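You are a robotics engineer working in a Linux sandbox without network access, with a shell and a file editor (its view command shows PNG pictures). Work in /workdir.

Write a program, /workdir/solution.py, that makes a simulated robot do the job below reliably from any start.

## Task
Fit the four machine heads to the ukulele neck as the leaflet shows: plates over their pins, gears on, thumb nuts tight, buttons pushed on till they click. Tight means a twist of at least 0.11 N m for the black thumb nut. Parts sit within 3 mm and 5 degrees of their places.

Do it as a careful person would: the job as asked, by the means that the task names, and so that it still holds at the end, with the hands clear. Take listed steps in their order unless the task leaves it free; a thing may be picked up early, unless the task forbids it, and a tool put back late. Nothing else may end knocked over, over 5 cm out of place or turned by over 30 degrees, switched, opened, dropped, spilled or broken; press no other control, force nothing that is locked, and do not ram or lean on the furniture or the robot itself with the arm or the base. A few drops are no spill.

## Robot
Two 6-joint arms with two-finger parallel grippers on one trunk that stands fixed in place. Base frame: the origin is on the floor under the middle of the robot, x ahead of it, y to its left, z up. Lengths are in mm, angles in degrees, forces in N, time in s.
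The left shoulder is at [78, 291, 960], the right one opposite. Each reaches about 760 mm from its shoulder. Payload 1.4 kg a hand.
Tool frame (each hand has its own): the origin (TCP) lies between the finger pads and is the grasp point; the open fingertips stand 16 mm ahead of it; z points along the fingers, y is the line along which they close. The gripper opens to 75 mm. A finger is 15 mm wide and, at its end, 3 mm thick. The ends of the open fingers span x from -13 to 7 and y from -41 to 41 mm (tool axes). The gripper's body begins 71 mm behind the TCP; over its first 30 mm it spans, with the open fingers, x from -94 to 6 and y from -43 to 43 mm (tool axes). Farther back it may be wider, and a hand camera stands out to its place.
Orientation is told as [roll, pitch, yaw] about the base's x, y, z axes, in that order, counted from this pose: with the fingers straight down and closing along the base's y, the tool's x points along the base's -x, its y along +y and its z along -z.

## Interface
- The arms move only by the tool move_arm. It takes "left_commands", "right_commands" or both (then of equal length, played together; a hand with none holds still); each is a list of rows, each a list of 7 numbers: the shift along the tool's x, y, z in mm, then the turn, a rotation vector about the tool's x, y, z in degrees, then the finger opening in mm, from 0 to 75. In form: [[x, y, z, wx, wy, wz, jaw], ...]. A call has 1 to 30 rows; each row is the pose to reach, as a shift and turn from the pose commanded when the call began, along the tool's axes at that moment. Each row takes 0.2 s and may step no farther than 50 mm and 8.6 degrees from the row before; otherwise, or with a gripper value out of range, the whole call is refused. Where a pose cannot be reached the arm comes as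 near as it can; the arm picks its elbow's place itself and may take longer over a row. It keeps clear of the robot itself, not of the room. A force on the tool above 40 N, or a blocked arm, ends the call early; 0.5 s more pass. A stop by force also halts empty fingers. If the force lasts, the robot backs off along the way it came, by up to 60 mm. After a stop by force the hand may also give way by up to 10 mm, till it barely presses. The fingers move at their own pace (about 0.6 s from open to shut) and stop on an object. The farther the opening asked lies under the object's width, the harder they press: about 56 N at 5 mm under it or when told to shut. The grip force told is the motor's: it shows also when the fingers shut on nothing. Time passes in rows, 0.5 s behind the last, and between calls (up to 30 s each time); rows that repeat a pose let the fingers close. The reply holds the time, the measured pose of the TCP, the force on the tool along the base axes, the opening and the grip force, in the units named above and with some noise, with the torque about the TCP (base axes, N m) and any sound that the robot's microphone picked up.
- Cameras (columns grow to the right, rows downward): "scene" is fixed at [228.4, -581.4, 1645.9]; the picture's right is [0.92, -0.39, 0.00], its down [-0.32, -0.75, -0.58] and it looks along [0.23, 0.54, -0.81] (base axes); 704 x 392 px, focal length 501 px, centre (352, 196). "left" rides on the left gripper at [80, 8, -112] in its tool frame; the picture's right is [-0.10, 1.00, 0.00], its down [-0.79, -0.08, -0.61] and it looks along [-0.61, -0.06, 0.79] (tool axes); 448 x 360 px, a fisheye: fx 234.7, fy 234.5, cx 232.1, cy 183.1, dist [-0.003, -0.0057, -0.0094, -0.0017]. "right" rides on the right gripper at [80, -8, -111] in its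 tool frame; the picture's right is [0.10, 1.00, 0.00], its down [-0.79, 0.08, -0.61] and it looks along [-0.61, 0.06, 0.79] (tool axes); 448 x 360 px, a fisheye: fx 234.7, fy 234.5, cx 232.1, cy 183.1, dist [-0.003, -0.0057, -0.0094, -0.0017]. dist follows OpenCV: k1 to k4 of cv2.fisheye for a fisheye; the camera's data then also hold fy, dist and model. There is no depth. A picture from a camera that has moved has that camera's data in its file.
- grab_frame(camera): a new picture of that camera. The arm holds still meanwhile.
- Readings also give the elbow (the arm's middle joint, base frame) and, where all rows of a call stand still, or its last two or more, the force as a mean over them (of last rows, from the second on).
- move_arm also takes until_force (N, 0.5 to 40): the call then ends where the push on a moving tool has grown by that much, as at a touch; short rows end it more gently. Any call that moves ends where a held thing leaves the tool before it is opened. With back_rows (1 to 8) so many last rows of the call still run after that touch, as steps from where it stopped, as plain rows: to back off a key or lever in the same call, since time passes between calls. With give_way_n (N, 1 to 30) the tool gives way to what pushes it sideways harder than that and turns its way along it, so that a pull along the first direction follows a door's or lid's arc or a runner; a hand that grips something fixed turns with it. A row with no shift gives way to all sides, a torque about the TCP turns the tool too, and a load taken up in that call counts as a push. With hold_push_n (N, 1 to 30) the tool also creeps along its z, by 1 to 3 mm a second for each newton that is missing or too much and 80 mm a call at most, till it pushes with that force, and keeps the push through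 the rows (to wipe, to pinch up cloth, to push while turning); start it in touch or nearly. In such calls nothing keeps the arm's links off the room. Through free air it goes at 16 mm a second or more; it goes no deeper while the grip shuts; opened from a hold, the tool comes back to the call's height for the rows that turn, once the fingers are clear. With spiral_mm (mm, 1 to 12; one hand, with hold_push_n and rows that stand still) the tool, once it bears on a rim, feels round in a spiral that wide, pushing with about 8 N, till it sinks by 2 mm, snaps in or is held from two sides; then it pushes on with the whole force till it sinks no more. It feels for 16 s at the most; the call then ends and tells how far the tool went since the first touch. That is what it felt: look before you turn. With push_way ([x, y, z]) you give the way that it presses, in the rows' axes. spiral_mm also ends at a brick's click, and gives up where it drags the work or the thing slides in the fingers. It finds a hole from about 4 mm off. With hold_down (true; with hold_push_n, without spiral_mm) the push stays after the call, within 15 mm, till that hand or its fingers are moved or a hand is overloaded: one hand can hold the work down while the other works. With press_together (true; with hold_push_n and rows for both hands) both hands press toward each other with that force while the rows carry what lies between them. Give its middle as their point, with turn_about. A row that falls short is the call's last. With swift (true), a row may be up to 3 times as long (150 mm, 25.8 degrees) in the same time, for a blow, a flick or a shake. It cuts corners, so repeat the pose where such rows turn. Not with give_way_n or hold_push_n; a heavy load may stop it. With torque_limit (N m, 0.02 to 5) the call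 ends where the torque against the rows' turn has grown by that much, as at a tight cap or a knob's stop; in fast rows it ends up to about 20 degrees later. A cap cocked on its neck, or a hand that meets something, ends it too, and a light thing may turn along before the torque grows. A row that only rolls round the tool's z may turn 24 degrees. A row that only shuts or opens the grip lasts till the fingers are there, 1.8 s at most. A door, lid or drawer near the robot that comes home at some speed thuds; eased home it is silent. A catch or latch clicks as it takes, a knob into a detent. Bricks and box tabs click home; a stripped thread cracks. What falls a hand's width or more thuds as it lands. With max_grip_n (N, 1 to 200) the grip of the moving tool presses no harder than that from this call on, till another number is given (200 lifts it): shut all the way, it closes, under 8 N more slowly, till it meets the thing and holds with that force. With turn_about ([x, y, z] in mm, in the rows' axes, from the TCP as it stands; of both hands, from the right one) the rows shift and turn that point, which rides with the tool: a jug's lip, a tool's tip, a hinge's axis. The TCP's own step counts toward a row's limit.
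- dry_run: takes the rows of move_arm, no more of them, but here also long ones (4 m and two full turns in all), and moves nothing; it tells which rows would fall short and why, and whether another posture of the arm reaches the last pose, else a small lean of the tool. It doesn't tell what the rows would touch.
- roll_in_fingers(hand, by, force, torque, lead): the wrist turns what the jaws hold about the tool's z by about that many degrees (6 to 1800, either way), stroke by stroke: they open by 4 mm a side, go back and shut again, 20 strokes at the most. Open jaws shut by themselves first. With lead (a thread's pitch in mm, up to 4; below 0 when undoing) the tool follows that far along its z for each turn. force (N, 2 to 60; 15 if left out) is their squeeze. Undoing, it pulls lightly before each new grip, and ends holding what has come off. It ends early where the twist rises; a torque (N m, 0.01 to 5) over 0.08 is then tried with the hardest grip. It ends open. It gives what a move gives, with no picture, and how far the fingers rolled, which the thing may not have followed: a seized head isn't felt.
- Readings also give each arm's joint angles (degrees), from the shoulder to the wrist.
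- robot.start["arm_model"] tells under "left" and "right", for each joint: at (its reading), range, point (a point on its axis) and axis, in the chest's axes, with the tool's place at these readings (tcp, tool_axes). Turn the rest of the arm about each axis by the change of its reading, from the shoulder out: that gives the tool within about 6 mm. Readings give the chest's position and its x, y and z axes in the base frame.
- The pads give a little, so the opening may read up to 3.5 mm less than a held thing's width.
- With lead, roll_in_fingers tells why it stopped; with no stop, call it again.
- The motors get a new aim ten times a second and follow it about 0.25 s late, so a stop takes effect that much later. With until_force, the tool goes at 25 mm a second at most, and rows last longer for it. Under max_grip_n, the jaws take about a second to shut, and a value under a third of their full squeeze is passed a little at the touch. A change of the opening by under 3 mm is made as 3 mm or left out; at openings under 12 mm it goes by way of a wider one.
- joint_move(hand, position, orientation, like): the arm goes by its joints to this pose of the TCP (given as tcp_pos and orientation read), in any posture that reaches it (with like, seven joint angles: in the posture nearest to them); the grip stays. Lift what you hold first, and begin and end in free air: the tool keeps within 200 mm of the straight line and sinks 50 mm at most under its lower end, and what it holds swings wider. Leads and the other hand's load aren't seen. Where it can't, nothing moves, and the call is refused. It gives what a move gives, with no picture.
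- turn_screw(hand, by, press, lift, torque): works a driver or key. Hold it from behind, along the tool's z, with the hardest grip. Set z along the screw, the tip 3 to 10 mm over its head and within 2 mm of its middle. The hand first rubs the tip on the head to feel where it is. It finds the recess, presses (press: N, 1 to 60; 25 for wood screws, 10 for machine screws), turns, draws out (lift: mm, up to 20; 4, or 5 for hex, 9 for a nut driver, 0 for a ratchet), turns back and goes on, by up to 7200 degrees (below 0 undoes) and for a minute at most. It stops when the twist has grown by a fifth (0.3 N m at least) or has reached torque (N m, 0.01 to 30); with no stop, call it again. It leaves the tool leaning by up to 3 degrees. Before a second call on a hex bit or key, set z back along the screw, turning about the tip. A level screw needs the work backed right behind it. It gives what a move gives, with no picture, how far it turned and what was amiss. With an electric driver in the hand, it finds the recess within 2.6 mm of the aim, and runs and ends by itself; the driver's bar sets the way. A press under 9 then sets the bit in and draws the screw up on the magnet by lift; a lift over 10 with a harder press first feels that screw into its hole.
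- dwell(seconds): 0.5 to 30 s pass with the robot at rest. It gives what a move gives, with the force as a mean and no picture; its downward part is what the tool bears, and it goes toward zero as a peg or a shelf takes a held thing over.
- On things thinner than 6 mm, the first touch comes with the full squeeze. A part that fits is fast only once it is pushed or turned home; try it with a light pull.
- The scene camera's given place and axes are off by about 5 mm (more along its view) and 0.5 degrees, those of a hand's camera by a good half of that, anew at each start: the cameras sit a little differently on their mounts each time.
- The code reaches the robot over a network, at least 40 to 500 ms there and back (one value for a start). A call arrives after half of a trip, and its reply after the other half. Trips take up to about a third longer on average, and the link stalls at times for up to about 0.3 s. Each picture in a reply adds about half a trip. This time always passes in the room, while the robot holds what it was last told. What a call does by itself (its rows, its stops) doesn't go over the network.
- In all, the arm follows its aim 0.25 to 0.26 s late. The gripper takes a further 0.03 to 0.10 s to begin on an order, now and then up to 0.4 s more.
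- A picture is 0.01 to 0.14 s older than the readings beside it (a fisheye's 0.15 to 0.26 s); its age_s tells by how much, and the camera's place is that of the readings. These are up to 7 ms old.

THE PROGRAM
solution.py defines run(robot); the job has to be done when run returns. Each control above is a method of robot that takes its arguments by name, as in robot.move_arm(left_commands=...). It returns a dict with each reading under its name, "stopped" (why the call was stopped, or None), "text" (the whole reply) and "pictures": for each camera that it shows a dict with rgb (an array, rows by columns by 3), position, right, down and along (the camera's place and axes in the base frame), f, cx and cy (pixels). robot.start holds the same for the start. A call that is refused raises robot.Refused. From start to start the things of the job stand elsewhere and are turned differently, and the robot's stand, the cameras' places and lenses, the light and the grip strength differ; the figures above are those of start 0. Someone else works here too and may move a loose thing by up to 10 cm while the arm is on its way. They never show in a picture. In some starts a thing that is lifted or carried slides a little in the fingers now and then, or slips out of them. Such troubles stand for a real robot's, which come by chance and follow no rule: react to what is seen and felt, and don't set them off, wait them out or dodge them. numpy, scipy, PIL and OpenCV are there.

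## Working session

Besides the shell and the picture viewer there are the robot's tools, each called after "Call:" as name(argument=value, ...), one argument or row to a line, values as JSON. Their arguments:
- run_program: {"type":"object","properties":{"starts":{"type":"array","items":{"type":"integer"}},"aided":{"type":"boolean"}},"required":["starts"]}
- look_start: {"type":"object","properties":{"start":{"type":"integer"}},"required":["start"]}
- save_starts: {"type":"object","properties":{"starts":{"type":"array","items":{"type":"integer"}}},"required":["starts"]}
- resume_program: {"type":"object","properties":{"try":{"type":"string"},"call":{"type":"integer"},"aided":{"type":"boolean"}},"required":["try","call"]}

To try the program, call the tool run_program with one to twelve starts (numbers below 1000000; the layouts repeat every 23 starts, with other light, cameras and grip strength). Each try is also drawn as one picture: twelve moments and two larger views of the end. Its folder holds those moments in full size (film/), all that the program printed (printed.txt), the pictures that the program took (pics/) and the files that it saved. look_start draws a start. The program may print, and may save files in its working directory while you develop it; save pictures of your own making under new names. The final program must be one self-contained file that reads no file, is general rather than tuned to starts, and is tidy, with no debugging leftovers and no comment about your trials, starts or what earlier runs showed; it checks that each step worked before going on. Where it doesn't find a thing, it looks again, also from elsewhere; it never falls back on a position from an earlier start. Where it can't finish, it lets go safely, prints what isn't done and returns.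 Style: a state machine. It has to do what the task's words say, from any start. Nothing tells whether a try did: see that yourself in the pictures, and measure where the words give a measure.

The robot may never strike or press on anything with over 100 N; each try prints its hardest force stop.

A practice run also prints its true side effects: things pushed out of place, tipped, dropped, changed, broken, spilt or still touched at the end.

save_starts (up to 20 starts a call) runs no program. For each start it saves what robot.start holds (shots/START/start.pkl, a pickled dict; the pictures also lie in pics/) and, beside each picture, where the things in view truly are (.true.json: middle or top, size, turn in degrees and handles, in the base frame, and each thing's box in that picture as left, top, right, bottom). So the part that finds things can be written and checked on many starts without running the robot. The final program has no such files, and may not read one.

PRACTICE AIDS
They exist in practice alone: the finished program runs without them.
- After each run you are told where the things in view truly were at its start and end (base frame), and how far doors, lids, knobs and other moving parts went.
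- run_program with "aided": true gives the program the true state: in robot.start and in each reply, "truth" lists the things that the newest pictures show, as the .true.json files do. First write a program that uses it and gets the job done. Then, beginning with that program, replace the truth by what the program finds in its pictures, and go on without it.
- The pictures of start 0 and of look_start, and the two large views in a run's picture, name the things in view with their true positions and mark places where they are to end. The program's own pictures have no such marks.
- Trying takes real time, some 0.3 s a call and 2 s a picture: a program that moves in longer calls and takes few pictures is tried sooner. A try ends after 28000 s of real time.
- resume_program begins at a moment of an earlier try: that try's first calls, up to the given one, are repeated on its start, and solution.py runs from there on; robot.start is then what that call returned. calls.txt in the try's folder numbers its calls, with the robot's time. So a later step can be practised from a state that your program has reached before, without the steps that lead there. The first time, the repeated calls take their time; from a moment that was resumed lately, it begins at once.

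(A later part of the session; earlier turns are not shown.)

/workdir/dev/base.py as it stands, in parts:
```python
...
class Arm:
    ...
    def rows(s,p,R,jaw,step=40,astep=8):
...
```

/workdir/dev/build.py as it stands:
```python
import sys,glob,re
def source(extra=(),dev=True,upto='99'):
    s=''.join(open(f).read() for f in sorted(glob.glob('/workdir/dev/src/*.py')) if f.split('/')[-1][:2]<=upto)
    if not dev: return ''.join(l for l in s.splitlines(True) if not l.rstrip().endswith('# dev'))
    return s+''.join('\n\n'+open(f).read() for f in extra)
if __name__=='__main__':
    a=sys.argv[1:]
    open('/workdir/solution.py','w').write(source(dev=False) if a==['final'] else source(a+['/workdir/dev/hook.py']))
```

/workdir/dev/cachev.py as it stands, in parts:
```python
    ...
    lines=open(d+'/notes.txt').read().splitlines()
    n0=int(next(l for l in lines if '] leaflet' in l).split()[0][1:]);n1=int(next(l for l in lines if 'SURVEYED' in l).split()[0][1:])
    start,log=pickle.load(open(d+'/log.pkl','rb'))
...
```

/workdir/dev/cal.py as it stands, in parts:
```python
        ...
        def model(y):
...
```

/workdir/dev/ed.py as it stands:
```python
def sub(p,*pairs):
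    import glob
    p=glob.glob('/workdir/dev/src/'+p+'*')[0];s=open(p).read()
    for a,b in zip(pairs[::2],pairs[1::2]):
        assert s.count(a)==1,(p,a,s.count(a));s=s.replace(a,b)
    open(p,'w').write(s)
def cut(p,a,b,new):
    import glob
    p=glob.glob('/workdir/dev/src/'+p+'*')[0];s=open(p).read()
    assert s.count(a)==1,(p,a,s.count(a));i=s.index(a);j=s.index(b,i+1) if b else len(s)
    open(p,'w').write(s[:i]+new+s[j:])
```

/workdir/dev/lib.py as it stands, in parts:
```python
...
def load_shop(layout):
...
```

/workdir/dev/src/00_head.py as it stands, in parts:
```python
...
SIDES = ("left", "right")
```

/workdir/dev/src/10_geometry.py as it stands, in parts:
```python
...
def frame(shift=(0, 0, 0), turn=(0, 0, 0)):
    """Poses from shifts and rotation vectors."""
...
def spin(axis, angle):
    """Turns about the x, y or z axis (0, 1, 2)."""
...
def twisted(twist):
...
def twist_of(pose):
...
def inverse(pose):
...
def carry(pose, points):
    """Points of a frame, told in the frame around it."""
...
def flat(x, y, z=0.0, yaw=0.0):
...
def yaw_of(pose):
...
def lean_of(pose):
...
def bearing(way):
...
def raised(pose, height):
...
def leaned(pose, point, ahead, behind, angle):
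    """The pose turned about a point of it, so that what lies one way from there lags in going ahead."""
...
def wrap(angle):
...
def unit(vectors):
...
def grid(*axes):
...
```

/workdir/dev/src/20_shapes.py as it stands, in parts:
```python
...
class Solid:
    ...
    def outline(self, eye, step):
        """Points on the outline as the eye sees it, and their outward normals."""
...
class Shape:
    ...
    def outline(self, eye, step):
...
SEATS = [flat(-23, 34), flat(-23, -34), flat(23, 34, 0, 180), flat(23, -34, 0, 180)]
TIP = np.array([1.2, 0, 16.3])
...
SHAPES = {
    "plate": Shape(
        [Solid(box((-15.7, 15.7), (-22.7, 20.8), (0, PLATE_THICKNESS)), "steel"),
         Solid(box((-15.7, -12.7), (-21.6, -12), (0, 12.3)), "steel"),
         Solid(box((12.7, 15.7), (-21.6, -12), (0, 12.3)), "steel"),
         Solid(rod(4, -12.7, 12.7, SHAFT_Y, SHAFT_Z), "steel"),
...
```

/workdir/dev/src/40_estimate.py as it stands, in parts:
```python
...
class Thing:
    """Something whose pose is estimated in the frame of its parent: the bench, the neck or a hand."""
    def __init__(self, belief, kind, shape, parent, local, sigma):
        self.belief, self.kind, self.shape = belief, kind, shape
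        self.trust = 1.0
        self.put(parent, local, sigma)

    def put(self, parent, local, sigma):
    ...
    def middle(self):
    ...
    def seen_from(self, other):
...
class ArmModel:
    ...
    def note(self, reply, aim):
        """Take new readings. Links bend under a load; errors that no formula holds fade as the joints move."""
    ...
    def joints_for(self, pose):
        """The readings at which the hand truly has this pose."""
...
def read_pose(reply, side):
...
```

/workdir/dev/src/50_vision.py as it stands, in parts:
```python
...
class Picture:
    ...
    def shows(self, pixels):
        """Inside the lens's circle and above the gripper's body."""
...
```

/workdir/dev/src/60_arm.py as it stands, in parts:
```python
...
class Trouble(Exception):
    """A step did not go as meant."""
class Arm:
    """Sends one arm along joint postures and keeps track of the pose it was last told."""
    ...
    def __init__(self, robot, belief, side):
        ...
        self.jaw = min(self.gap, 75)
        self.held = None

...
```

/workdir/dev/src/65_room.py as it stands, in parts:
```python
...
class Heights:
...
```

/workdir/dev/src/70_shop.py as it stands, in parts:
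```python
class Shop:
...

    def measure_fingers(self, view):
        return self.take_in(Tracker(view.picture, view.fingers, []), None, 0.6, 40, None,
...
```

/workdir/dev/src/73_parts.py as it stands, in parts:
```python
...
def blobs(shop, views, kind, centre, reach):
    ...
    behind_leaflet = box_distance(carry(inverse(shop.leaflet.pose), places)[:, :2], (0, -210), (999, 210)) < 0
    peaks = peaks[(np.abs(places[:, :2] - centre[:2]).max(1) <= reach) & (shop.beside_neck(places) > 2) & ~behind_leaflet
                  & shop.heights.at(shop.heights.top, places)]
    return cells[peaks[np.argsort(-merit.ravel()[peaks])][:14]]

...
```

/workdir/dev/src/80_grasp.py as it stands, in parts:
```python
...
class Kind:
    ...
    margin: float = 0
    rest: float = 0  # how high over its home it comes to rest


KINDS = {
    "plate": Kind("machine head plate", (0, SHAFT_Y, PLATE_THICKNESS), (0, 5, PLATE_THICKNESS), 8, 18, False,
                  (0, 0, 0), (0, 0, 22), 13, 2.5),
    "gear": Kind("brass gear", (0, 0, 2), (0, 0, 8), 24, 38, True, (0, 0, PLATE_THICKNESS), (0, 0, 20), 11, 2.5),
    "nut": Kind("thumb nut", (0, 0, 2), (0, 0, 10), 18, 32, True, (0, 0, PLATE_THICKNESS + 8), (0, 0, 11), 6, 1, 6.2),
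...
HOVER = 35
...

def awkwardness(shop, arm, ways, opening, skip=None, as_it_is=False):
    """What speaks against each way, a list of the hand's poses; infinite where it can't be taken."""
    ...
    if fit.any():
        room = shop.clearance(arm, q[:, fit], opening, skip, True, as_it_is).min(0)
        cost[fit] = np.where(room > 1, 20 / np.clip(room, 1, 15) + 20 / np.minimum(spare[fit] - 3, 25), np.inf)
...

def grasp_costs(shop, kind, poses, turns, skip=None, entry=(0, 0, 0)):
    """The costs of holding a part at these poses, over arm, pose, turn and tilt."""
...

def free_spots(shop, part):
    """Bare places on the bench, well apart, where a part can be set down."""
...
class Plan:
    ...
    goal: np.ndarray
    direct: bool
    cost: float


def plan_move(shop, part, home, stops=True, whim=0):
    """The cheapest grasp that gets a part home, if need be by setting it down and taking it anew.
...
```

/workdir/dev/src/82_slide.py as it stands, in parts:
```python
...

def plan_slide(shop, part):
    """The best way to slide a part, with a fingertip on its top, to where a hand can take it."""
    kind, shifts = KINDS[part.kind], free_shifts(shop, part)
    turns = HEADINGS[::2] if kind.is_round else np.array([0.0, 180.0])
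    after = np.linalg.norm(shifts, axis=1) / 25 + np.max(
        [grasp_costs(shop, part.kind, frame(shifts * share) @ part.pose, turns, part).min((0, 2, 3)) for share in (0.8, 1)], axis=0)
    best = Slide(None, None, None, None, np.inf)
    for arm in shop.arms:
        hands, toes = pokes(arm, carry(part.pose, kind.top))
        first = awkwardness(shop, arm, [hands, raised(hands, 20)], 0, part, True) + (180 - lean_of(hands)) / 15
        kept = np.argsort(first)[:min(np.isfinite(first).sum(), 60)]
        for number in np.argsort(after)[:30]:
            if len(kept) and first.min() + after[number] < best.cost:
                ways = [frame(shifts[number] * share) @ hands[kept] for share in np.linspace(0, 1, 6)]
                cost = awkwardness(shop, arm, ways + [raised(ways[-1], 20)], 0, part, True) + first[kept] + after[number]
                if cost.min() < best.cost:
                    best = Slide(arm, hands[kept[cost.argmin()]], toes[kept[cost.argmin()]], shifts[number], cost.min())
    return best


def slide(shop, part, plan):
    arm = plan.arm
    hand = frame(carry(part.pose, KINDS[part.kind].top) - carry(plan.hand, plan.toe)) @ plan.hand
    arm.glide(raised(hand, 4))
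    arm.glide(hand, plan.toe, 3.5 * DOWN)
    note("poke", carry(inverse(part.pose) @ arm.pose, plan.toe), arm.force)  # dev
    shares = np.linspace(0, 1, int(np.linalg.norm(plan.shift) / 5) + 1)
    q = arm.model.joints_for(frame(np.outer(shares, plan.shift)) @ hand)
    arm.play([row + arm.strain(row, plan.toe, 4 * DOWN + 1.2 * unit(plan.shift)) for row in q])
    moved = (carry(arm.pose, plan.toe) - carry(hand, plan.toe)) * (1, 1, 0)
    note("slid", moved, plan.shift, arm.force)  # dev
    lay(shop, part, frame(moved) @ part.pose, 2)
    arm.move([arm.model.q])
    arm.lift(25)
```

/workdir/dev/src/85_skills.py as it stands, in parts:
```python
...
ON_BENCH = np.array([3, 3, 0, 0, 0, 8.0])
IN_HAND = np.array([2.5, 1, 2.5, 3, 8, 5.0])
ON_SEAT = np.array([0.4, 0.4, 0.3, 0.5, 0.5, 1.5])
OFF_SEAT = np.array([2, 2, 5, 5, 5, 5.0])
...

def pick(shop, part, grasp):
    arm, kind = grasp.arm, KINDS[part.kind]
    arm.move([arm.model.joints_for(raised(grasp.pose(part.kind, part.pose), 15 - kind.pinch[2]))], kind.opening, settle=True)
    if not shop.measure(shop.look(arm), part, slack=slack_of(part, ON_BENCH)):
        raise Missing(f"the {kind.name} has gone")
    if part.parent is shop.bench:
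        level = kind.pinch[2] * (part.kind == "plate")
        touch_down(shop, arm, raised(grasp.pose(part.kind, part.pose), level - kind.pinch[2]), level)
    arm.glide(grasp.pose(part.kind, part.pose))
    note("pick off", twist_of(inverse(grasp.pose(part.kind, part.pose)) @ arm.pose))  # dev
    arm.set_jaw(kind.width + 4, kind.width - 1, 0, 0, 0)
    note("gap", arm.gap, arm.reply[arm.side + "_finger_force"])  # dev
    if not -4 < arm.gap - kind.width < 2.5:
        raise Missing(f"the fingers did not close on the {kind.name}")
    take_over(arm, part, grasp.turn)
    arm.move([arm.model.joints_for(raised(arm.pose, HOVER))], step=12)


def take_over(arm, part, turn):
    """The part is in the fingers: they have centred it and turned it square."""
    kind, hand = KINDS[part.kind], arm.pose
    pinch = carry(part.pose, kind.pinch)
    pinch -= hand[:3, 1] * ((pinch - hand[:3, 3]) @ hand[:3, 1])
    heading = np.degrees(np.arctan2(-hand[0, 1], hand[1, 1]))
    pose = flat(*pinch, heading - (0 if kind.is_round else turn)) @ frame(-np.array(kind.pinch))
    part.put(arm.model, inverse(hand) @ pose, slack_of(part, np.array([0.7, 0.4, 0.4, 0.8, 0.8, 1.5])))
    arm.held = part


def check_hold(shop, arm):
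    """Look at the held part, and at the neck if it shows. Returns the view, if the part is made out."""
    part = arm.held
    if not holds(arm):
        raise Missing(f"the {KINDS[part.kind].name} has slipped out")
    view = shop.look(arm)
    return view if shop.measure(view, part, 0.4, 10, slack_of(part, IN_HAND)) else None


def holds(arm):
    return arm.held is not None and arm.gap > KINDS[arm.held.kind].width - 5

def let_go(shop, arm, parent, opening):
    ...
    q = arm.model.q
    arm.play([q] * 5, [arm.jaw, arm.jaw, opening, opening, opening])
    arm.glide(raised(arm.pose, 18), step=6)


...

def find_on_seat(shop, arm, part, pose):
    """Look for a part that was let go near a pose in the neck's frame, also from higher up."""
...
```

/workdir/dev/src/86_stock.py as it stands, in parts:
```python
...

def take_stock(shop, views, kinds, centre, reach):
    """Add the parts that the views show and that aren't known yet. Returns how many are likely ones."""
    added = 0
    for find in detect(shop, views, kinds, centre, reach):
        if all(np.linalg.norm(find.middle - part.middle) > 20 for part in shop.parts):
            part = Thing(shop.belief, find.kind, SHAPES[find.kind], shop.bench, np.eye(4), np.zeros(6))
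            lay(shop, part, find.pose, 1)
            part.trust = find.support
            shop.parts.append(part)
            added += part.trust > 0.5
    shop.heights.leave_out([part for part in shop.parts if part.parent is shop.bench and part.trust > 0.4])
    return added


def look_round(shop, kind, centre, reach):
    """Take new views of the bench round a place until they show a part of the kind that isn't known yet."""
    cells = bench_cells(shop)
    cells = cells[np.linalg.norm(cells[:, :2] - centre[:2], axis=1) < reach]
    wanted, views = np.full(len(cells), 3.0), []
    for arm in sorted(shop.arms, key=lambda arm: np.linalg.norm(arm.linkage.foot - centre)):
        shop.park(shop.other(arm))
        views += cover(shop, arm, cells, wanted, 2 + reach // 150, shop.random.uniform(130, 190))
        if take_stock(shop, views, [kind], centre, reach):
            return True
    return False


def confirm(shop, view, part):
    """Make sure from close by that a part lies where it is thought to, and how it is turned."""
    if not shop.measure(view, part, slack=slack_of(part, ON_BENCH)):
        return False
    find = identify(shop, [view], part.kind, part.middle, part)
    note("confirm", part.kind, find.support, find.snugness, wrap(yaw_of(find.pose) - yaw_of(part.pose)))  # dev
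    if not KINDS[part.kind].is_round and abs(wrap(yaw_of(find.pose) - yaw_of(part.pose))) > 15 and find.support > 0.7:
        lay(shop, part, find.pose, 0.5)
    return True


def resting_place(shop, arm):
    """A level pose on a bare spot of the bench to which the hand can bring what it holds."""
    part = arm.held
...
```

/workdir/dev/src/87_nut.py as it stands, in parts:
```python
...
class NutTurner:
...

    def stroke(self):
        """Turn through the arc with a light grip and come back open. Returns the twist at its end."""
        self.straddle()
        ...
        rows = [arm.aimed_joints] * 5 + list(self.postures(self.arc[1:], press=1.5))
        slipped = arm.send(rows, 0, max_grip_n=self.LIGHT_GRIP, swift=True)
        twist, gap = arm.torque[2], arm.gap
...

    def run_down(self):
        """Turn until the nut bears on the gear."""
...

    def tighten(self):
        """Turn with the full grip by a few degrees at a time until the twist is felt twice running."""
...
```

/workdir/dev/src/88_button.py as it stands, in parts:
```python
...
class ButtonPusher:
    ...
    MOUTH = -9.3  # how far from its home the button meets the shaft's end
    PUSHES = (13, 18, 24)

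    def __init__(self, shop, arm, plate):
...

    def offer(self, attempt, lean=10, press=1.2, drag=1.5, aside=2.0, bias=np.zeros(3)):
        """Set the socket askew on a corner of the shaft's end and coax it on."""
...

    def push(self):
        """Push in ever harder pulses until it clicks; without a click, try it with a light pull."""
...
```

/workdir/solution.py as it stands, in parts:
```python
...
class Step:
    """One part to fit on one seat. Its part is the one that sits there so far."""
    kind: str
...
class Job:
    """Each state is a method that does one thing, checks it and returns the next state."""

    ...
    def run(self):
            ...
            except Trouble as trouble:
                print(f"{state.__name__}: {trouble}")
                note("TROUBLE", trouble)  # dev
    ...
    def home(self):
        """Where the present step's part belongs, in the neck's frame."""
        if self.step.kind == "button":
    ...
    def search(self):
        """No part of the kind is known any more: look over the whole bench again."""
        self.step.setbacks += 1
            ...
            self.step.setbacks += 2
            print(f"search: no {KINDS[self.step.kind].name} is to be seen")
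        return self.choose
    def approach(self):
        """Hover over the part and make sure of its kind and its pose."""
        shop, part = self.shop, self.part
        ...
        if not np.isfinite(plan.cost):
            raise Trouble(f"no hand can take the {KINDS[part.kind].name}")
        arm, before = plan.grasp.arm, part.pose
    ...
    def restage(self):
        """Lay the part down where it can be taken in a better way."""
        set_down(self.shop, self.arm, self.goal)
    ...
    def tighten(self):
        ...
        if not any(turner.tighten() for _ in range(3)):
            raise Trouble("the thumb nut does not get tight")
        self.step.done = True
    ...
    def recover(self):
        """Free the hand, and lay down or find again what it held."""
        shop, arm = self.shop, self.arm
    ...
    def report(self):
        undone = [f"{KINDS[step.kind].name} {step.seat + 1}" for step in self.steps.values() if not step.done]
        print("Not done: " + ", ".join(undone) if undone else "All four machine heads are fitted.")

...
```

```bash
cd /workdir && cat > /tmp/e2.py <<'EOF'
import sys;sys.path.insert(0,'/workdir/dev')
from ed import *
sub('73','''    peaks = peaks[(np.abs(places[:, :2] - centre[:2]).max(1) <= reach) & (shop.beside_neck(places) > 2) & ~behind_leaflet
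                  & shop.heights.at(shop.heights.top, places)]
''','''    on_bench = shop.heights.at(shop.heights.spread(~shop.heights.top), places) < 25
    peaks = peaks[(np.abs(places[:, :2] - centre[:2]).max(1) <= reach) & (shop.beside_neck(places) > 2) & on_bench & ~behind_leaflet]
''')
sub('80','def awkwardness(shop, arm, ways, opening, skip=None, as_it_is=False):','def awkwardness(shop, arm, ways, opening, skip=None, finished=False):',
'skip, True, as_it_is).min(0)','skip, True, finished).min(0)')
cut('80','def grasp_costs(','def free_spots','''def grasp_costs(shop, part, poses, entry=(0, 0, 0), finished=False):
    """The costs of holding a part at these poses, over arm, pose, turn and tilt."""
    kind = KINDS[part.kind]
    hands = grip_pose(carry(poses, kind.pinch)[:, None, None], (yaw_of(poses)[:, None] + kind.turns)[..., None], TILTS)
    before = frame(poses[:, :3, :3] @ np.array(entry, float))[:, None, None] @ hands
    ways = [hands, raised(before, HOVER if entry[2] == 0 else 10)] + [before] * bool(entry[0])
    taste = np.abs(TILTS - 8) / 12
    return np.array([awkwardness(shop, arm, ways, kind.opening, part, finished) + taste for arm in shop.arms])


def taking_costs(shop, part, finished=False):
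    """Like grasp_costs where the part lies, and dearer where something would hide it from the camera."""
    costs = grasp_costs(shop, part, part.pose[None], finished=finished)
    if part.parent is shop.bench:
        kind, top = KINDS[part.kind], carry(part.pose, KINDS[part.kind].top)
        hands = grip_pose(carry(part.pose, kind.pinch), (yaw_of(part.pose) + kind.turns)[:, None], TILTS)
        eyes = (raised(hands, 25) @ shop.arms[0].model.mount)[..., None, :3, 3]
        rays = top + (eyes - top) * np.linspace(0.15, 0.7, 8)[:, None]
        costs += 10 * (np.minimum(shop.distances(rays), shop.from_neck(rays)).min(-1) < 3)
    return costs


''')
sub('80','''    rest: float = 0  # how high over its home it comes to rest
''','''    rest: float = 0  # how high over its home it comes to rest

    @property
    def turns(self):
        """The headings, told from its x axis, from which the fingers can take it."""
        return np.arange(0, 360, 15.0 if self.is_round else 180.0)
''')
cut('80','def plan_move(',None,'''def plan_move(shop, part, home, whim=0, stops=True, aside=False):
    """The cheapest grasp that gets a part home, if need be by setting it down and taking it anew.

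    A whim varies the choice, so that what has failed isn't tried in just the same way. A part that
    is moved aside goes only as far as a stop that the finished neck will leave free."""
    kind = KINDS[part.kind]

    def by_hold(costs):
        """A round part is held alike from every heading."""
        return costs.min(2, keepdims=True) if kind.is_round else costs

    taking = taking_costs(shop, part)
    taking += whim * shop.random.uniform(0, 1, taking.shape)
    fitting = grasp_costs(shop, part, home[None], kind.entry)
    goals, ending, onward = home[None], fitting, np.array([np.inf if aside else 0])
    if stops and np.isfinite(taking.min()) and (taking + by_hold(fitting) + onward).min() > 16:
        spots = free_spots(shop, part)
        poses = spot_poses(shop, part, spots, grid(np.arange(len(spots)), [0] if kind.is_round else HEADINGS))
        resting = grasp_costs(shop, part, poses, finished=aside)
        holds, rest = by_hold(resting), np.minimum(by_hold(fitting), 50 if aside else np.inf)
        for _ in range(2):
            after = (holds + rest).min((0, 2, 3)) + 4
            rest = np.minimum(rest, (holds + after[:, None, None]).min(1, keepdims=True, initial=np.inf))
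        goals, ending, onward = np.concatenate([goals, poses]), np.concatenate([fitting, resting], 1), np.append(onward, after)
    total = taking + by_hold(ending) + onward[:, None, None]
    side, goal, turn, tilt = np.unravel_index(total.argmin(), total.shape)
    swivel = kind.turns[ending[side, goal, :, tilt].argmin()] - kind.turns[turn] if kind.is_round else 0
    grasp = Grasp(shop.arms[side], kind.turns[turn], TILTS[tilt])
    return Plan(grasp, goals[goal] @ spin(2, swivel), goal == 0, total.min(), taking[side, 0, turn, tilt])
''')
sub('80','''    direct: bool
    cost: float
''','''    direct: bool
    cost: float
    taking: float
''')
cut('82','def plan_slide(',None,'''def plan_slide(shop, part):
    """The best way to slide a part, with a fingertip on its top, to where a hand can take it."""
    shifts, best = free_shifts(shop, part), Slide(None, None, None, None, np.inf)
    if not len(shifts):
        return best
    after = np.linalg.norm(shifts, axis=1) / 25 + np.max(
        [grasp_costs(shop, part, frame(shifts * share) @ part.pose, finished=True).min((0, 2, 3)) for share in (0.8, 1)], axis=0)
    for arm in shop.arms:
        hands, toes = pokes(arm, carry(part.pose, KINDS[part.kind].top))
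        first = awkwardness(shop, arm, [hands, raised(hands, 20)], 0, part) + (180 - lean_of(hands)) / 15
        kept = np.argsort(first)[:min(np.isfinite(first).sum(), 60)]
        for number in np.argsort(after)[:30]:
            if len(kept) and first.min() + after[number] < best.cost:
                ways = [frame(shifts[number] * share) @ hands[kept] for share in np.linspace(0, 1, 6)]
                cost = awkwardness(shop, arm, ways + [raised(ways[-1], 20)], 0, part) + first[kept] + after[number]
                if cost.min() < best.cost:
                    best = Slide(arm, hands[kept[cost.argmin()]], toes[kept[cost.argmin()]], shifts[number], cost.min())
    return best


def drag(shop, part, plan, shift):
    """Put the fingertip on the part and draw it along. A nut is pressed behind its middle, so that it doesn't tip."""
    arm = plan.arm
    place = carry(part.pose, KINDS[part.kind].top) - 4 * (part.kind == "nut") * unit(shift)
    hand = frame(place - carry(plan.hand, plan.toe)) @ plan.hand
    arm.glide(raised(hand, 4))
    arm.glide(hand, plan.toe, 3 * DOWN)
    note("poke", carry(inverse(part.pose) @ arm.pose, plan.toe), arm.force)  # dev
    shares = np.linspace(0, 1, int(np.linalg.norm(shift) / 5) + 2)
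    q = arm.model.joints_for(frame(np.outer(shares, shift)) @ hand)
    arm.play([row + arm.strain(row, plan.toe, 3.5 * DOWN + 1.2 * unit(shift)) for row in q])
    moved = (carry(arm.pose, plan.toe) - place) * (1, 1, 0)
    note("slid", moved, shift, arm.force)  # dev
    lay(shop, part, frame(moved) @ part.pose, 2)
    arm.move([arm.model.q])
    arm.lift(22)


def slide(shop, part, plan):
    """Slide a part in strides, looking after each whether it has come along."""
    goal, stride = part.middle + plan.shift, 25 if part.kind == "nut" else 70
    for _ in range(int(np.linalg.norm(plan.shift) / stride) + 3):
        left = (goal - part.middle) * (1, 1, 0)
        if np.linalg.norm(left) < 10:
            return
        drag(shop, part, plan, unit(left) * min(np.linalg.norm(left), stride))
        view = shop.look(plan.arm)
        if not shop.measure(view, part, slack=slack_of(part, 3 * ON_BENCH)) and shop.shows(view, part):
            raise Missing(f"the {KINDS[part.kind].name} has not come along")


def wanted_room(shop, button, homes):
    """How far the leaflet should go back for a hand to bring the buttons to their homes; 42 mm at most."""
    local, costs = shop.leaflet.local, []
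    for distance in (0, 20, 32, 42):
        shop.leaflet.local = local @ flat(distance, 0)
        cost = grasp_costs(shop, button, homes, KINDS["button"].entry).min((0, 2, 3)).max()
        costs.append((min(cost, 60) + 6 * (distance > 0) + distance / 10, distance))
    shop.leaflet.local = local
    return min(costs)[1]


def push_leaflet(shop, distance):
    """Push the leaflet back a little with the shut fingers on its middle."""
    leaflet = shop.leaflet
    place, way = carry(leaflet.pose @ spin(1, 30), (0, 0, 100)), leaflet.pose[:3, 0]
    hand, arm = hand_pose(place, bearing(way), 38), shop.nearest_first(place)[0]
    before = frame(-20 * way - 15 * DOWN) @ hand
    shop.park(shop.other(arm))
    shop.travel(arm, before, 0)
    shop.look(arm)
    for depth in range(-10, distance + 25, 5):
        arm.glide(frame(depth * way) @ hand)
        moved = (carry(arm.pose, TIP) - place) @ way
        note("LEAF", depth, moved, arm.force)  # dev
        if moved > distance - 4 or np.linalg.norm(arm.force) > 9:
            break
    leaflet.put(shop.bench, leaflet.seen_from(shop.bench) @ flat(max(moved, 0), 0), [3, 3, 0, 0, 0, 1.5])
    arm.glide(before, step=8)
    shop.measure(shop.look(arm), leaflet, 0.4)
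    note("LEAFLET", twist_of(leaflet.seen_from(shop.neck)))  # dev
''')
sub('70','''    def measure_fingers(self, view):''','''    def shows(self, view, thing):
        """Whether enough of a thing's outline should be in a view."""
        return len(self.tracker(view, thing.shape, thing).outline(inverse(view.camera) @ thing.pose)[0]) >= 25

    def measure_fingers(self, view):''')
# ---- skills
cut('85','def pick(','def holds(','''def pick(shop, part, grasp):
    arm, kind = grasp.arm, KINDS[part.kind]
    arm.move([arm.model.joints_for(raised(grasp.pose(part.kind, part.pose), 15 - kind.pinch[2]))], kind.opening, settle=True)
    view = shop.look(arm)
    if not shop.measure(view, part, slack=slack_of(part, ON_BENCH)) and shop.shows(view, part) and not part.is_shy:
        raise Missing(f"the {kind.name} has gone")
    if part.parent is shop.bench:
        level = kind.pinch[2] * (part.kind == "plate")
        touch_down(shop, arm, raised(grasp.pose(part.kind, part.pose), level - kind.pinch[2]), level)
    arm.glide(grasp.pose(part.kind, part.pose))
    note("pick off", twist_of(inverse(grasp.pose(part.kind, part.pose)) @ arm.pose))  # dev
    arm.set_jaw(kind.width + 4, kind.width - 1, 0, 0, 0)
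    note("gap", arm.gap, arm.reply[arm.side + "_finger_force"])  # dev
    if not -4 < arm.gap - kind.width < 2.5:
        raise Trouble(f"the fingers did not close on the {kind.name}")
    take_over(arm, part, grasp.turn)


def take_over(arm, part, turn):
    """The part is in the fingers: they have centred it and turned it square."""
    kind, hand = KINDS[part.kind], arm.pose
    pinch = carry(part.pose, kind.pinch)
    pinch -= hand[:3, 1] * ((pinch - hand[:3, 3]) @ hand[:3, 1])
    heading = np.degrees(np.arctan2(-hand[0, 1], hand[1, 1]))
    pose = flat(*pinch, heading - (0 if kind.is_round else turn)) @ frame(-np.array(kind.pinch))
    arm.held, arm.hold = part, inverse(hand) @ pose
    part.put(arm.model, arm.hold, slack_of(part, AS_TAKEN))


def check_hold(shop, arm):
    """Look at the held part, and at the neck if it shows. Returns the view, if the part is made out."""
    part = arm.held
    if not holds(arm):
        raise Missing(f"the {KINDS[part.kind].name} has slipped out")
    view = shop.look(arm)
    if part.kind != "button":
        return view if shop.measure(view, part, 0.4, 10, slack_of(part, IN_HAND)) else None
    # A button's gloss misleads every picture alike, so they must not add up against how it was taken.
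    part.put(arm.model, arm.hold, AS_TAKEN)
    if shop.measure(view, part, 0.55, 10):
        return view
    if shop.measure(view, part, 0.75, 10, IN_HAND):
        arm.hold = part.seen_from(arm.model)
        return view
    return None


''')
sub('85','IN_HAND = np.array([2.5, 1, 2.5, 3, 8, 5.0])\n','AS_TAKEN = np.array([0.7, 0.4, 0.4, 0.8, 0.8, 1.5])\nIN_HAND = np.array([2.5, 1, 2.5, 3, 8, 5.0])\n',
'''    arm.play([q] * 5, [arm.jaw, arm.jaw, opening, opening, opening])
    arm.glide(raised(arm.pose, 18), step=6)
''','''    arm.play([q] * 5, [arm.jaw, arm.jaw, opening, opening, opening], max_grip_n=200)
    arm.lift(18)
''')
cut('85','def find_on_seat(',None,'''def draw_off(shop, arm, home):
    """Draw the held part back the way it went on. False if it is fast."""
    entry = np.array(KINDS[arm.held.kind].entry)
    way = (shop.neck.pose @ home)[:3, :3] @ unit(entry)
    for _ in range(2):
        left = np.linalg.norm(entry) + 4 - offset(shop, arm.held, home)[:3] @ unit(entry)
        if left < 4:
            return True
        arm.glide(arm.within_reach(frame(left * way) @ arm.pose), arm.held.seen_from(arm.model)[:3, 3])
    return offset(shop, arm.held, home)[:3] @ unit(entry) > np.linalg.norm(entry) - 4


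def sits_well(shop, part, home):
    off = offset(shop, part, home)
    note("AFTER", part.kind, off)  # dev
    return np.linalg.norm(off[:2]) < 2.5 and off[2] < KINDS[part.kind].rest + 2 and np.linalg.norm(slack_of(part, off)[3:]) < 4.5


def inspect(shop, arm, part, home):
    """Look at a part that was let go at its home, if need be from elsewhere too.

    Returns "seated" once a view says so, "amiss" if two views agree on that, else "unseen"."""
    rest, amiss = raised(home, KINDS[part.kind].rest), 0
    for attempt in range(4):
        if attempt:
            poses, options = viewpoints(shop, arm, carry(shop.neck.pose @ home, (0, 0, 0)), (150, 180), 95)
            if len(poses):
                shop.travel(arm, poses[shop.random.integers(len(poses))], 50)
        part.put(shop.neck, rest, slack_of(part, ON_SEAT))
        if shop.measure(shop.look(arm), part, slack=slack_of(part, OFF_SEAT)):
            if sits_well(shop, part, home):
                return "seated"
            amiss += 1
            if amiss == 2:
                return "amiss"
    part.put(shop.neck, rest, slack_of(part, ON_SEAT))
    return "unseen"
''')
sub('60','self.held = None','self.held = self.hold = None')
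sub('40','''        self.trust = 1.0
''','''        self.trust, self.is_shy, self.balks = 1.0, False, 0
''')
# ---- stock
cut('86','def take_stock(','def resting_place','''def take_stock(shop, views, kinds, centre, reach):
    """Note the parts that the views show round a place. Returns the likely ones among them."""
    found = []
    for find in detect(shop, views, kinds, centre, reach):
        part = shop.part_at(find.middle)
        if part is None:
            part = Thing(shop.belief, find.kind, SHAPES[find.kind], shop.bench, np.eye(4), np.zeros(6))
            shop.parts.append(part)
        elif part.parent is not shop.bench or (part.kind != find.kind and part.trust > find.support):
            continue
        part.kind, part.shape, part.trust = find.kind, SHAPES[find.kind], find.support
        lay(shop, part, find.pose, 1)
        found += [part] * (part.trust > 0.5)
    shop.heights.leave_out(shop.loose(KINDS, 0.6))
    return found


def look_round(shop, kinds, centre, reach, enough):
    """Take new views of the bench round a place, with one arm and then the other, until they show enough."""
    cells = bench_cells(shop)
    cells = cells[np.linalg.norm(cells[:, :2] - centre[:2], axis=1) < reach]
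    wanted, views, found = np.full(len(cells), 3.0), [], []
    for arm in shop.nearest_first(centre):
        shop.park(shop.other(arm))
        views += cover(shop, arm, cells, wanted, 2 + reach // 150, shop.random.uniform(130, 190))
        found = take_stock(shop, views, kinds, centre, reach)
        note("FOUND", *[(part.kind, round(float(part.trust), 2), *part.middle[:2].round().tolist()) for part in found])  # dev
        if enough(found):
            break
    return found


def confirm(shop, view, part):
    """Make sure from close by that a part lies where it is thought to, and how it is turned."""
    if not shop.shows(view, part):
        return part.is_shy
    shop.measure(view, part, slack=slack_of(part, ON_BENCH))
    find = appraise(shop, [view], part.kind, part.pose[:3, 3])
    note("confirm", part.kind, find.support, find.snugness, twist_of(inverse(part.pose) @ find.pose))  # dev
    if not KINDS[part.kind].is_round and abs(wrap(yaw_of(find.pose) - yaw_of(part.pose))) > 15 and find.support > 0.7:
        lay(shop, part, find.pose, 0.5)
    return find.support > 0.5 or part.is_shy


''')
# ---- button
cut('88','    def offer(','    def push(','''    def offer(self, attempt):
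        """Set the socket askew on a corner of the shaft's end and coax it on."""
        arm, axes = self.arm, (self.shop.neck.pose @ self.home)[:3, :3]
        corner = np.array([0, (-1) ** (attempt // 2), (-1) ** attempt])
        aside, tipping = axes @ (corner * (0, 1.1, 0.8)), axes @ (corner * (0, 0.6, 0.8))

        def askew(depth):
            return leaned(frame(-aside) @ self.hand(depth), self.socket, axes[:, 0], tipping, self.LEAN)

        arm.glide(askew(self.MOUTH - 4), self.socket)
        for depth in self.MOUTH + np.array([4, 8]):
            arm.glide(askew(depth), self.socket)
            lag = axes[:, 0] @ (carry(askew(depth), self.socket) - carry(arm.pose, self.socket))
            note("askew", depth, lag, arm.force)  # dev
            if lag > 2:
                break
        arm.coax(frame(-aside) @ self.hand(depth - lag + 1.5), self.socket, self.along(1.2), 1.2 * tipping, self.LEAN, False)
        note("OFFER", attempt, self.off, arm.force)  # dev
        return self.off[0] > self.MOUTH + 2.5 and np.abs(self.off[1:3]).max() < 4 and self.is_captive()

    def is_captive(self):
        """Whether the shaft keeps the button from following the hand sideways."""
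        hand, axes, places = self.arm.pose, (self.shop.neck.pose @ self.home)[:3, :3], []
        for way in (1, -1):
            self.arm.glide(frame(axes @ (1, 5 * way, 3 * way)) @ hand, self.socket)
            places.append(self.off[1:3])
        note("captive", places[0] - places[1])  # dev
        return np.linalg.norm(places[0] - places[1]) < 5

    def withdraw(self):
        """Back straight off the shaft, or away from beside it."""
        arm = self.arm
        arm.glide(frame(self.along(self.MOUTH - 6 - self.off[0])) @ arm.pose, self.socket)

    def enter(self):
        for attempt in range(8):
            self.sight()
            if self.offer(attempt):
                return
            self.withdraw()
        raise Trouble("the button's socket does not find the shaft")

''')
sub('88','    PUSHES = (13, 18, 24)\n','    LEAN, PUSHES = 7, (13, 18, 24)\n')
# ---- nut
cut('87','    def run_down(','    def tighten(','''    def back_off(self):
        """Undo a nut that has caught askew by about a turn."""
        for strokes in (360 // abs(self.arc[0] - self.arc[-1]) + 1, 0):
            self.arc = self.arc[::-1]
            self.go_back()
            for _ in range(strokes):
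                self.stroke(200)

    def run_down(self):
        """Turn until the nut bears on the gear."""
        early = 0
        for count in range(4300 // (self.arc[0] - self.arc[-1])):
            stiff = self.stroke(self.LIGHT_GRIP) > self.SEATED_TWIST
            height = self.height() if stiff or count % 5 == 4 else np.inf
            if height < (1.2 if stiff else -0.3):
                return
            early = early + 1 if stiff and 3 < height < np.inf else 0
            if early == 3:
                self.back_off()
        raise Trouble("the thumb nut does not run down")

''')
sub('87','''    def stroke(self):
        """Turn through the arc with a light grip and come back open. Returns the twist at its end."""''','''    def stroke(self, grip):
        """Turn through the arc and come back open. Returns the twist at its end."""''','max_grip_n=self.LIGHT_GRIP, swift','max_grip_n=grip, swift')
EOF
python3 /tmp/e2.py && cat > dev/src/90_machine.py <<'EOF'


# --------------------------------------------------------------------------- the state machine

@dataclass
class Step:
    """One part to fit on one seat. Its part is the one that sits there so far."""
    kind: str
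    seat: int
    part: Thing = None
    done: bool = False
    setbacks: float = 0


class Job:
    """Each state is a method that does one thing, checks it and returns the next state."""

    PATIENCE = 8

    def __init__(self, robot):
        self.shop = Shop(robot)
        self.steps = {(kind, seat): Step(kind, seat) for kind in KINDS for seat in range(len(SEATS))}
        self.step, self.arm = self.steps["plate", 0], self.shop.arms[0]
        self.part = self.plan = self.goal = None
        self.aside, self.mishaps = False, 0

    def run(self):
        state = self.survey
        while state is not None:
            note("STATE", state.__name__)  # dev
            try:
                state = state()
            except Trouble as trouble:
                print(f"{state.__name__}: {trouble}")
                note("TROUBLE", trouble)  # dev
                state = self.after_trouble(state)

    def after_trouble(self, state):
        if state == self.finish:
            return self.report
        if state not in (self.survey, self.recover, self.put_back):
            self.setback(1)
            return self.recover
        self.mishaps += 1
        if self.mishaps >= 4:
            return self.finish
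        return self.survey if state == self.survey else self.recover

    def setback(self, weight):
        if not self.aside:
            self.step.setbacks += weight
        if self.part is not None:
            self.part.balks += weight

    @property
    def home(self):
        """Where the present step's part belongs, in the neck's frame."""
        plate = self.steps["plate", self.step.seat].part
        if self.step.kind == "button" and plate is not None:
            return button_home(self.shop, plate)
        return SEATS[self.step.seat] @ frame(KINDS[self.step.kind].home)

    def is_due(self, step):
        below = list(KINDS)[:list(KINDS).index(step.kind)]
        return not step.done and step.setbacks < self.PATIENCE and all(self.steps[kind, step.seat].done for kind in below)

    def lacking(self, kind):
        return sum(step.kind == kind and step.part is None for step in self.steps.values())

    def likeliest(self, kind):
        """The loose parts of a kind that are still needed."""
        return sorted(self.shop.loose([kind]), key=lambda part: 0.05 * part.balks - part.trust)[:self.lacking(kind)]

    # ---- getting ready

    def survey(self):
        shop = self.shop

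        def unsure():
            return [kind for kind in KINDS if len(shop.loose([kind], 0.6)) < self.lacking(kind)]

        survey(shop)
        take_stock(shop, shop.survey, KINDS, shop.neck.pose[:3, 3], 480)
        if unsure():
            look_round(shop, unsure(), shop.neck.pose[:3, 3], 480, lambda found: not unsure())
        note("SURVEYED", *[(part.kind, round(float(part.trust), 2), *part.middle[:2].round().tolist()) for part in shop.parts])  # dev
        return self.make_room

    def make_room(self):
        """The leaflet may stand too close behind the neck for a hand to get at the far shafts."""
        shop = self.shop
        homes = shop.neck.pose @ np.array(SEATS[2:]) @ frame(KINDS["button"].home)
        for button in self.likeliest("button")[:1]:
            distance = wanted_room(shop, button, homes)
            if distance:
                self.arm = shop.nearest_first(shop.leaflet.pose[:3, 3])[0]
                push_leaflet(shop, self.arm, distance)
        return self.choose

    def choose(self):
        """Take up the next step. Parts that the shafts would shut in are moved aside before the first."""
        shop, self.mishaps = self.shop, 0
        cramped = [part for kind in KINDS for part in self.likeliest(kind) if not shop.fitted and part.balks < 2
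                   and shop.beside_neck(part.middle) < 45 and taking_costs(shop, part, True).min() > 14]
        self.aside = bool(cramped)
        if cramped:
            self.part = min(cramped, key=lambda part: taking_costs(shop, part).min())
            self.step = self.steps[self.part.kind, 0]
            return self.approach
        step = self.step = next((step for step in self.steps.values() if self.is_due(step)), None)
        if step is None:
            return self.finish
        self.part, self.goal = step.part, self.home
        if step.part is not None:
            return self.check

        def bother(part):
            direct = plan_move(shop, part, shop.neck.pose @ self.home, stops=False).cost
            return min(direct, 40) + min(taking_costs(shop, part).min(), 30) + 10 * (part.balks - part.trust)

        self.part = min(self.likeliest(step.kind), key=bother, default=None)
        return self.search if self.part is None else self.approach

    # ---- finding

    def search(self):
        """No part of the kind is known any more: look over the whole bench again."""
        self.setback(1)
        if not look_round(self.shop, [self.step.kind], self.shop.neck.pose[:3, 3], 480, bool):
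            self.setback(2)
            print(f"search: no {KINDS[self.step.kind].name} is to be seen")
        return self.choose

    def approach(self):
        """Hover over the part and make sure of its kind and its pose."""
        shop, part = self.shop, self.part
        if self.step.setbacks >= self.PATIENCE:
            return self.choose
        shop.heights.leave_out([part] if part.trust > 0.55 else [])
        plan = self.plan = plan_move(shop, part, shop.neck.pose @ self.home, int(part.balks), aside=self.aside)
        note("PLAN", part.kind, "aside" if self.aside else self.step.seat, part.middle, plan.grasp.arm.side, plan.grasp.turn, plan.grasp.tilt, plan.direct, plan.cost, plan.taking, plan.goal[:3, 3], yaw_of(plan.goal))  # dev
        if part.parent is shop.bench and not (plan.taking < 25 and np.isfinite(plan.cost)):
            way_out = plan_slide(shop, part)
            note("SLIDE", way_out.cost, way_out.shift)  # dev
            if way_out.cost < (plan.taking + 5 if np.isfinite(plan.cost) else np.inf):
                self.plan = way_out
                return self.slide_out
        if not np.isfinite(plan.cost):
            raise Trouble(f"no hand can take the {KINDS[part.kind].name}")
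        return self.hover(plan.grasp.arm, raised(plan.grasp.pose(part.kind, part.pose), HOVER), KINDS[part.kind].opening) or self.pick

    def hover(self, arm, pose, opening):
        """Go over the part and look. Returns the state to go on with if it doesn't lie as planned."""
        shop, part, before = self.shop, self.part, self.part.pose
        self.arm = arm
        shop.park(shop.other(arm))
        shop.travel(arm, pose, opening)
        if part.parent is shop.bench and not confirm(shop, shop.look(arm), part):
            return self.find_again
        change = twist_of(inverse(before) @ part.pose)
        if np.linalg.norm(change[:3]) > 15 or abs(change[5]) > 12:
            self.setback(0.25)
            return self.choose if self.aside else self.approach
        return None

    def find_again(self):
        """The part does not show where it was: look round that place. If it is there after all, it is shy."""
        shop, part, place = self.shop, self.part, self.part.middle
        known = shop.loose([part.kind])
        self.setback(0.5)

        def enough(found):
            return any(other is part or other not in known for other in found)

        found = look_round(shop, [part.kind], place, 150, enough)
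        if part in found:
            part.is_shy = np.linalg.norm(part.middle - place) < 8 and part.trust > 0.6
        else:
            shop.parts.remove(part)
        return self.choose

    # ---- moving parts

    def slide_out(self):
        """No hand gets round the part where it lies: slide it out with a fingertip."""
        self.setback(0.5)
        instead = self.hover(self.plan.arm, raised(self.plan.hand, 22), 0)
        if instead is None:
            slide(self.shop, self.part, self.plan)
        return instead or self.choose

    def pick(self):
        shop, plan, is_round = self.shop, self.plan, KINDS[self.part.kind].is_round
        self.goal = plan.goal @ spin(2, plan.grasp.turn * is_round)
        if plan.direct:
            self.goal = self.home @ spin(2, yaw_of(inverse(shop.neck.pose @ self.home) @ self.goal) * is_round)
        pick(shop, self.part, plan.grasp)
        if self.step.part is self.part:
            self.step.part = None
            if not draw_off(shop, self.arm, self.home):
                self.goal = self.home
                return self.release
        self.arm.move([self.arm.model.joints_for(self.arm.within_reach(raised(self.arm.pose, HOVER)))], step=12)
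        return self.bring if plan.direct else self.restage

    def restage(self):
        """Lay the part down where it can be taken in a better way."""
        set_down(self.shop, self.arm, self.goal)
        self.setback(0.4)
        return self.choose if self.aside else self.approach

    def bring(self):
        shop, arm = self.shop, self.arm
        entry = self.goal @ frame(KINDS[self.part.kind].entry)
        shop.travel(arm, hand_for(arm, shop.neck.pose @ raised(entry, 12)))
        line_up(shop, arm, entry)
        return self.push_on if self.part.kind == "button" else self.put_on

    # ---- fitting

    def put_on(self):
        thread(self.shop, self.arm, self.goal)
        if self.part.kind != "nut":
            sink(self.shop, self.arm, self.goal)
        return self.release

    def push_on(self):
        pusher = ButtonPusher(self.shop, self.arm, self.steps["plate", self.step.seat].part)
        pusher.enter()
        pusher.push()
        self.goal = pusher.home
        return self.release

    def release(self):
        self.step.part = self.part
        self.shop.fitted.add((self.step.kind, self.step.seat))
        let_go(self.shop, self.arm, self.shop.neck, KINDS[self.part.kind].opening - 3)
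        return self.check

    def check(self):
        """See whether the part sits in its place. If it sits amiss, take it again."""
        shop, part = self.shop, self.part
        verdict = inspect(shop, self.arm, part, self.goal)
        if verdict == "amiss":
            print(f"check: the {KINDS[part.kind].name} sits amiss")
            self.setback(1)
            return self.approach
        if verdict == "unseen" and self.has_fallen():
            print(f"check: the {KINDS[part.kind].name} has come off")
            self.setback(1)
            shop.parts.remove(part)
            self.step.part = None
            return self.choose
        if part.kind == "nut":
            return self.tighten
        self.step.done = True
        return self.choose

    def has_fallen(self):
        """Whether one more part of the kind lies near the seat than before."""
        known = self.shop.loose([self.part.kind])
        found = look_round(self.shop, [self.part.kind], self.part.middle, 150, lambda found: set(found) - set(known))
        return any(part not in known and part.trust > 0.65 for part in found)

    def tighten(self):
        shop = self.shop
        turner = NutTurner(shop, self.part, self.goal)
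        self.arm = turner.arm
        turner.arrive()
        turner.run_down()
        if not any(turner.tighten() for _ in range(3)):
            raise Trouble("the thumb nut does not get tight")
        self.step.done = True
        self.steps["plate", self.step.seat].part.put(shop.neck, SEATS[self.step.seat], [0.4, 0.4, 0, 0, 0, 2])
        return self.choose

    # ---- troubles and the end

    def recover(self):
        """Free the hand, and lay down or find again what it held."""
        shop, arm = self.shop, self.arm
        if holds(arm):
            return self.put_back
        lost = arm.held is not None
        if lost or shop.clearance(arm, arm.model.q, arm.gap) < 8:
            let_go(shop, arm, shop.bench, max(arm.gap, KINDS[self.step.kind].opening))
        if lost:
            lay(shop, self.part, self.part.pose, 1)
        return self.find_again if self.part is not None and self.part.parent is shop.bench and (lost or self.part.balks > 1) else self.choose

    def put_back(self):
        """Take the held part off the neck, if it comes off, and lay it on the bench."""
        shop, arm = self.shop, self.arm
        if np.linalg.norm(offset(shop, self.part, self.home)[:3]) < 25 and not draw_off(shop, arm, self.home):
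            return self.release
        arm.lift(15)
        set_down(shop, arm, resting_place(shop, arm))
        return self.choose

    def finish(self):
        for arm in self.shop.arms:
            if holds(arm):
                set_down(self.shop, arm, resting_place(self.shop, arm))
            self.shop.park(arm)
        return self.report

    def report(self):
        undone = [f"{KINDS[step.kind].name} {step.seat + 1}" for step in self.steps.values() if not step.done]
        print("Not done: " + ", ".join(undone) if undone else "All four machine heads are fitted.")


def run(robot):
    Job(robot).run()
EOF
cat > /tmp/e3.py <<'EOF'
import sys;sys.path.insert(0,'/workdir/dev')
from ed import *
sub('82','def push_leaflet(shop, distance):','def push_leaflet(shop, arm, distance):','hand, arm = hand_pose(place, bearing(way), 38), shop.nearest_first(place)[0]','hand = hand_pose(place, bearing(way), 38)')
EOF
python3 /tmp/e3.py; (time python3 dev/refresh.py 0 1 2 3 4 5 6 7 8 9 10 11 > /tmp/r1.txt 2>&1 &) ; (time python3 dev/refresh.py 12 13 14 15 16 17 18 19 20 21 22 > /tmp/r2.txt 2>&1 &) ; sleep 60; cat /tmp/r1.txt /tmp/r2.txt
```

```text
Traceback (most recent call last):
  File "/workdir/dev/refresh.py", line 5, in <module>
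    take_stock(shop,shop.survey,KINDS,shop.neck.pose[:3,3],480)
    ~~~~~~~~~~^^^^^^^^^^^^^^^^^^^^^^^^^^^^^^^^^^^^^^^^^^^^^^^^^
  File "solution.py", line 1969, in take_stock
    arm.set_jaw(20, 0, 0, 0)
             ~~^^^^^^^^^^^^^
TypeError: can't multiply sequence by non-int of type 'numpy.bool'
Traceback (most recent call last):
  File "/workdir/dev/refresh.py", line 5, in <module>
    take_stock(shop,shop.survey,KINDS,shop.neck.pose[:3,3],480)
    ~~~~~~~~~~^^^^^^^^^^^^^^^^^^^^^^^^^^^^^^^^^^^^^^^^^^^^^^^^^
  File "solution.py", line 1969, in take_stock
    arm.set_jaw(20, 0, 0, 0)
             ~~^^^^^^^^^^^^^
TypeError: can't multiply sequence by non-int of type 'numpy.bool'
real	0m45.790s
user	0m42.583s
sys	0m2.490s

real	0m46.228s
user	0m43.021s
sys	0m2.441s
```

```bash
cd /workdir && python3 - <<'EOF'
import sys;sys.path.insert(0,'/workdir/dev')
from ed import *
sub('86','''        found += [part] * (part.trust > 0.5)
    shop.heights.leave_out(shop.loose(KINDS, 0.6))
    return found
''','''        found.append(part)
    shop.heights.leave_out(shop.loose(KINDS, 0.6))
    return [part for part in found if part.trust > 0.5]
''')
EOF
cat > dev/mock.py <<'EOF'
"state machine on a kinematic fake robot with stubbed vision: catches slips of the pen and planning dead ends"
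import lib,sys,random
from lib import *
L=int(sys.argv[1]);P=float(sys.argv[2]) if len(sys.argv)>2 else 0;verbose=len(sys.argv)>3
rnd=random.Random(L)
shop=load_shop(L);real=[p for k in KINDS for p in sorted(shop.loose([k]),key=lambda p:-p.trust)[:4]]
class Fake:
    class Refused(Exception): pass
    def __init__(s): s.start=shop.robot.start;s.r={k:v for k,v in s.start.items() if k!='pictures'};s.r['stopped']=None;s.rows=0;s.pose={a:read_pose(s.start,a) for a in SIDES};s.strokes=0
    def move_arm(s,**k):
        side='left' if 'left_commands' in k else 'right';rows=np.array(k[side+'_commands']);s.rows+=len(rows)+4
        s.pose[side]=p=s.pose[side]@twisted(rows[-1,:6]);r=dict(s.r)
        r[side+'_tcp_pos']=p[:3,3];r[side+'_orientation']=Rotation.from_matrix((p@spin(1,-180))[:3,:3]).as_euler('xyz',degrees=True)
        r[side+'_finger_gap']=max(rows[-1,6],KINDS[job.part.kind].width-1.5) if job.part is not None and STATE not in('slide_out','make_room') else rows[-1,6]
        r[side+'_wrist_torque']=[0,0,.3];r['heard']='snap';r[side+'_force']=[0,0,2.];r['stopped']='force' if rnd.random()<P/25 else None
        if r['stopped'] and rnd.random()<.3: r[side+'_finger_gap']=0
        s.r=r;return r
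robot=Fake();shop.robot=robot
for a in shop.arms: a.robot=robot
job=Job.__new__(Job);lib.Shop=lambda r:shop;Job.__init__(job,robot)
STATE=''
def note(*a):
    global STATE
    if a[0]=='STATE': STATE=a[1]
    if a[0]=='PLAN': print(f'{a[1]}{a[2]}',a[3][:2].round().astype(int),f'{a[4][0]}{a[6]:.0f}{"" if a[7] else "via"}:{a[8]:.0f}/{a[9]:.0f}',end=' | ' if not verbose else '\n',flush=True)
    elif a[0] in('SLIDE','LEAFLET'): print(a[0],*[np.round(x) if x is not None else x for x in a[1:]],end=' | ')
    elif verbose and a[0]=='STATE': print(' >',a[1])
lib.note=note
class V: anchored=True
lib.survey=lambda s:None;lib.take_stock=lambda *a:[]
type(shop).look=lambda s,arm:V()
type(shop).measure=lambda s,*a,**k:rnd.random()>P
type(shop).shows=lambda s,*a:True
type(shop).note_touch=lambda *a:None
lib.confirm=lambda s,v,p:rnd.random()>P
def look_round(s,kinds,c,reach,enough):
    found=[p for p in s.loose(kinds,.5)];enough(found);return found
lib.look_round=look_round
NutTurner.height=lambda s:0
ButtonPusher.is_captive=(lambda f:lambda s:f(s) or True)(ButtonPusher.is_captive)
Arm.strain=lambda s,*a:np.zeros(6)
t=time.time();print('LAYOUT',L);job.run();print(f'sim {robot.rows*.2:.0f} cpu {time.time()-t:.0f}')
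EOF
python3 dev/mock.py 2 0 2>&1 | tail -20
```

```text
LAYOUT 2
nutaside [ 509 -139] r-5via:24/12 | gearaside [499 -34] r10via:25/14 | plate0 [ 294 -339] r5:5/2 | plate1 [ 283 -424] r0:6/3 | plate2 [ 262 -252] r-10via:16/4 | plate2 [ 318 -336] r10:5/2 | plate3 [ 351 -186] r25via:17/4 | plate3 [ 324 -237] r10:5/2 | gear0 [243  98] r10:5/2 | gear1 [406  78] r10:5/3 | gear2 [398   2] r0:6/3 | gear3 [309   0] r10:5/2 | nut0 [324  46] r10:5/2 | nut1 [ 349 -123] r10:6/4 | nut2 [258  36] r10:5/2 | nut3 [596  71] l35:9/4 | button0 [339 101] r10:5/2 | button1 [344 -75] l45:16/7 | button2 [302 -53] l-30:inf/inf | SLIDE 9.0 [25. 43.  0.] | button2 [327 -10] l10via:14/2 | button2 [258 -36] r15:6/3 | button3 [ 243 -137] l-30:inf/inf | SLIDE 12.0 [ 50. -87.   0.] | button3 [ 293 -224] r0via:14/3 | button3 [348  39] r10:5/2 | All four machine heads are fitted.
sim 1300 cpu 36
```

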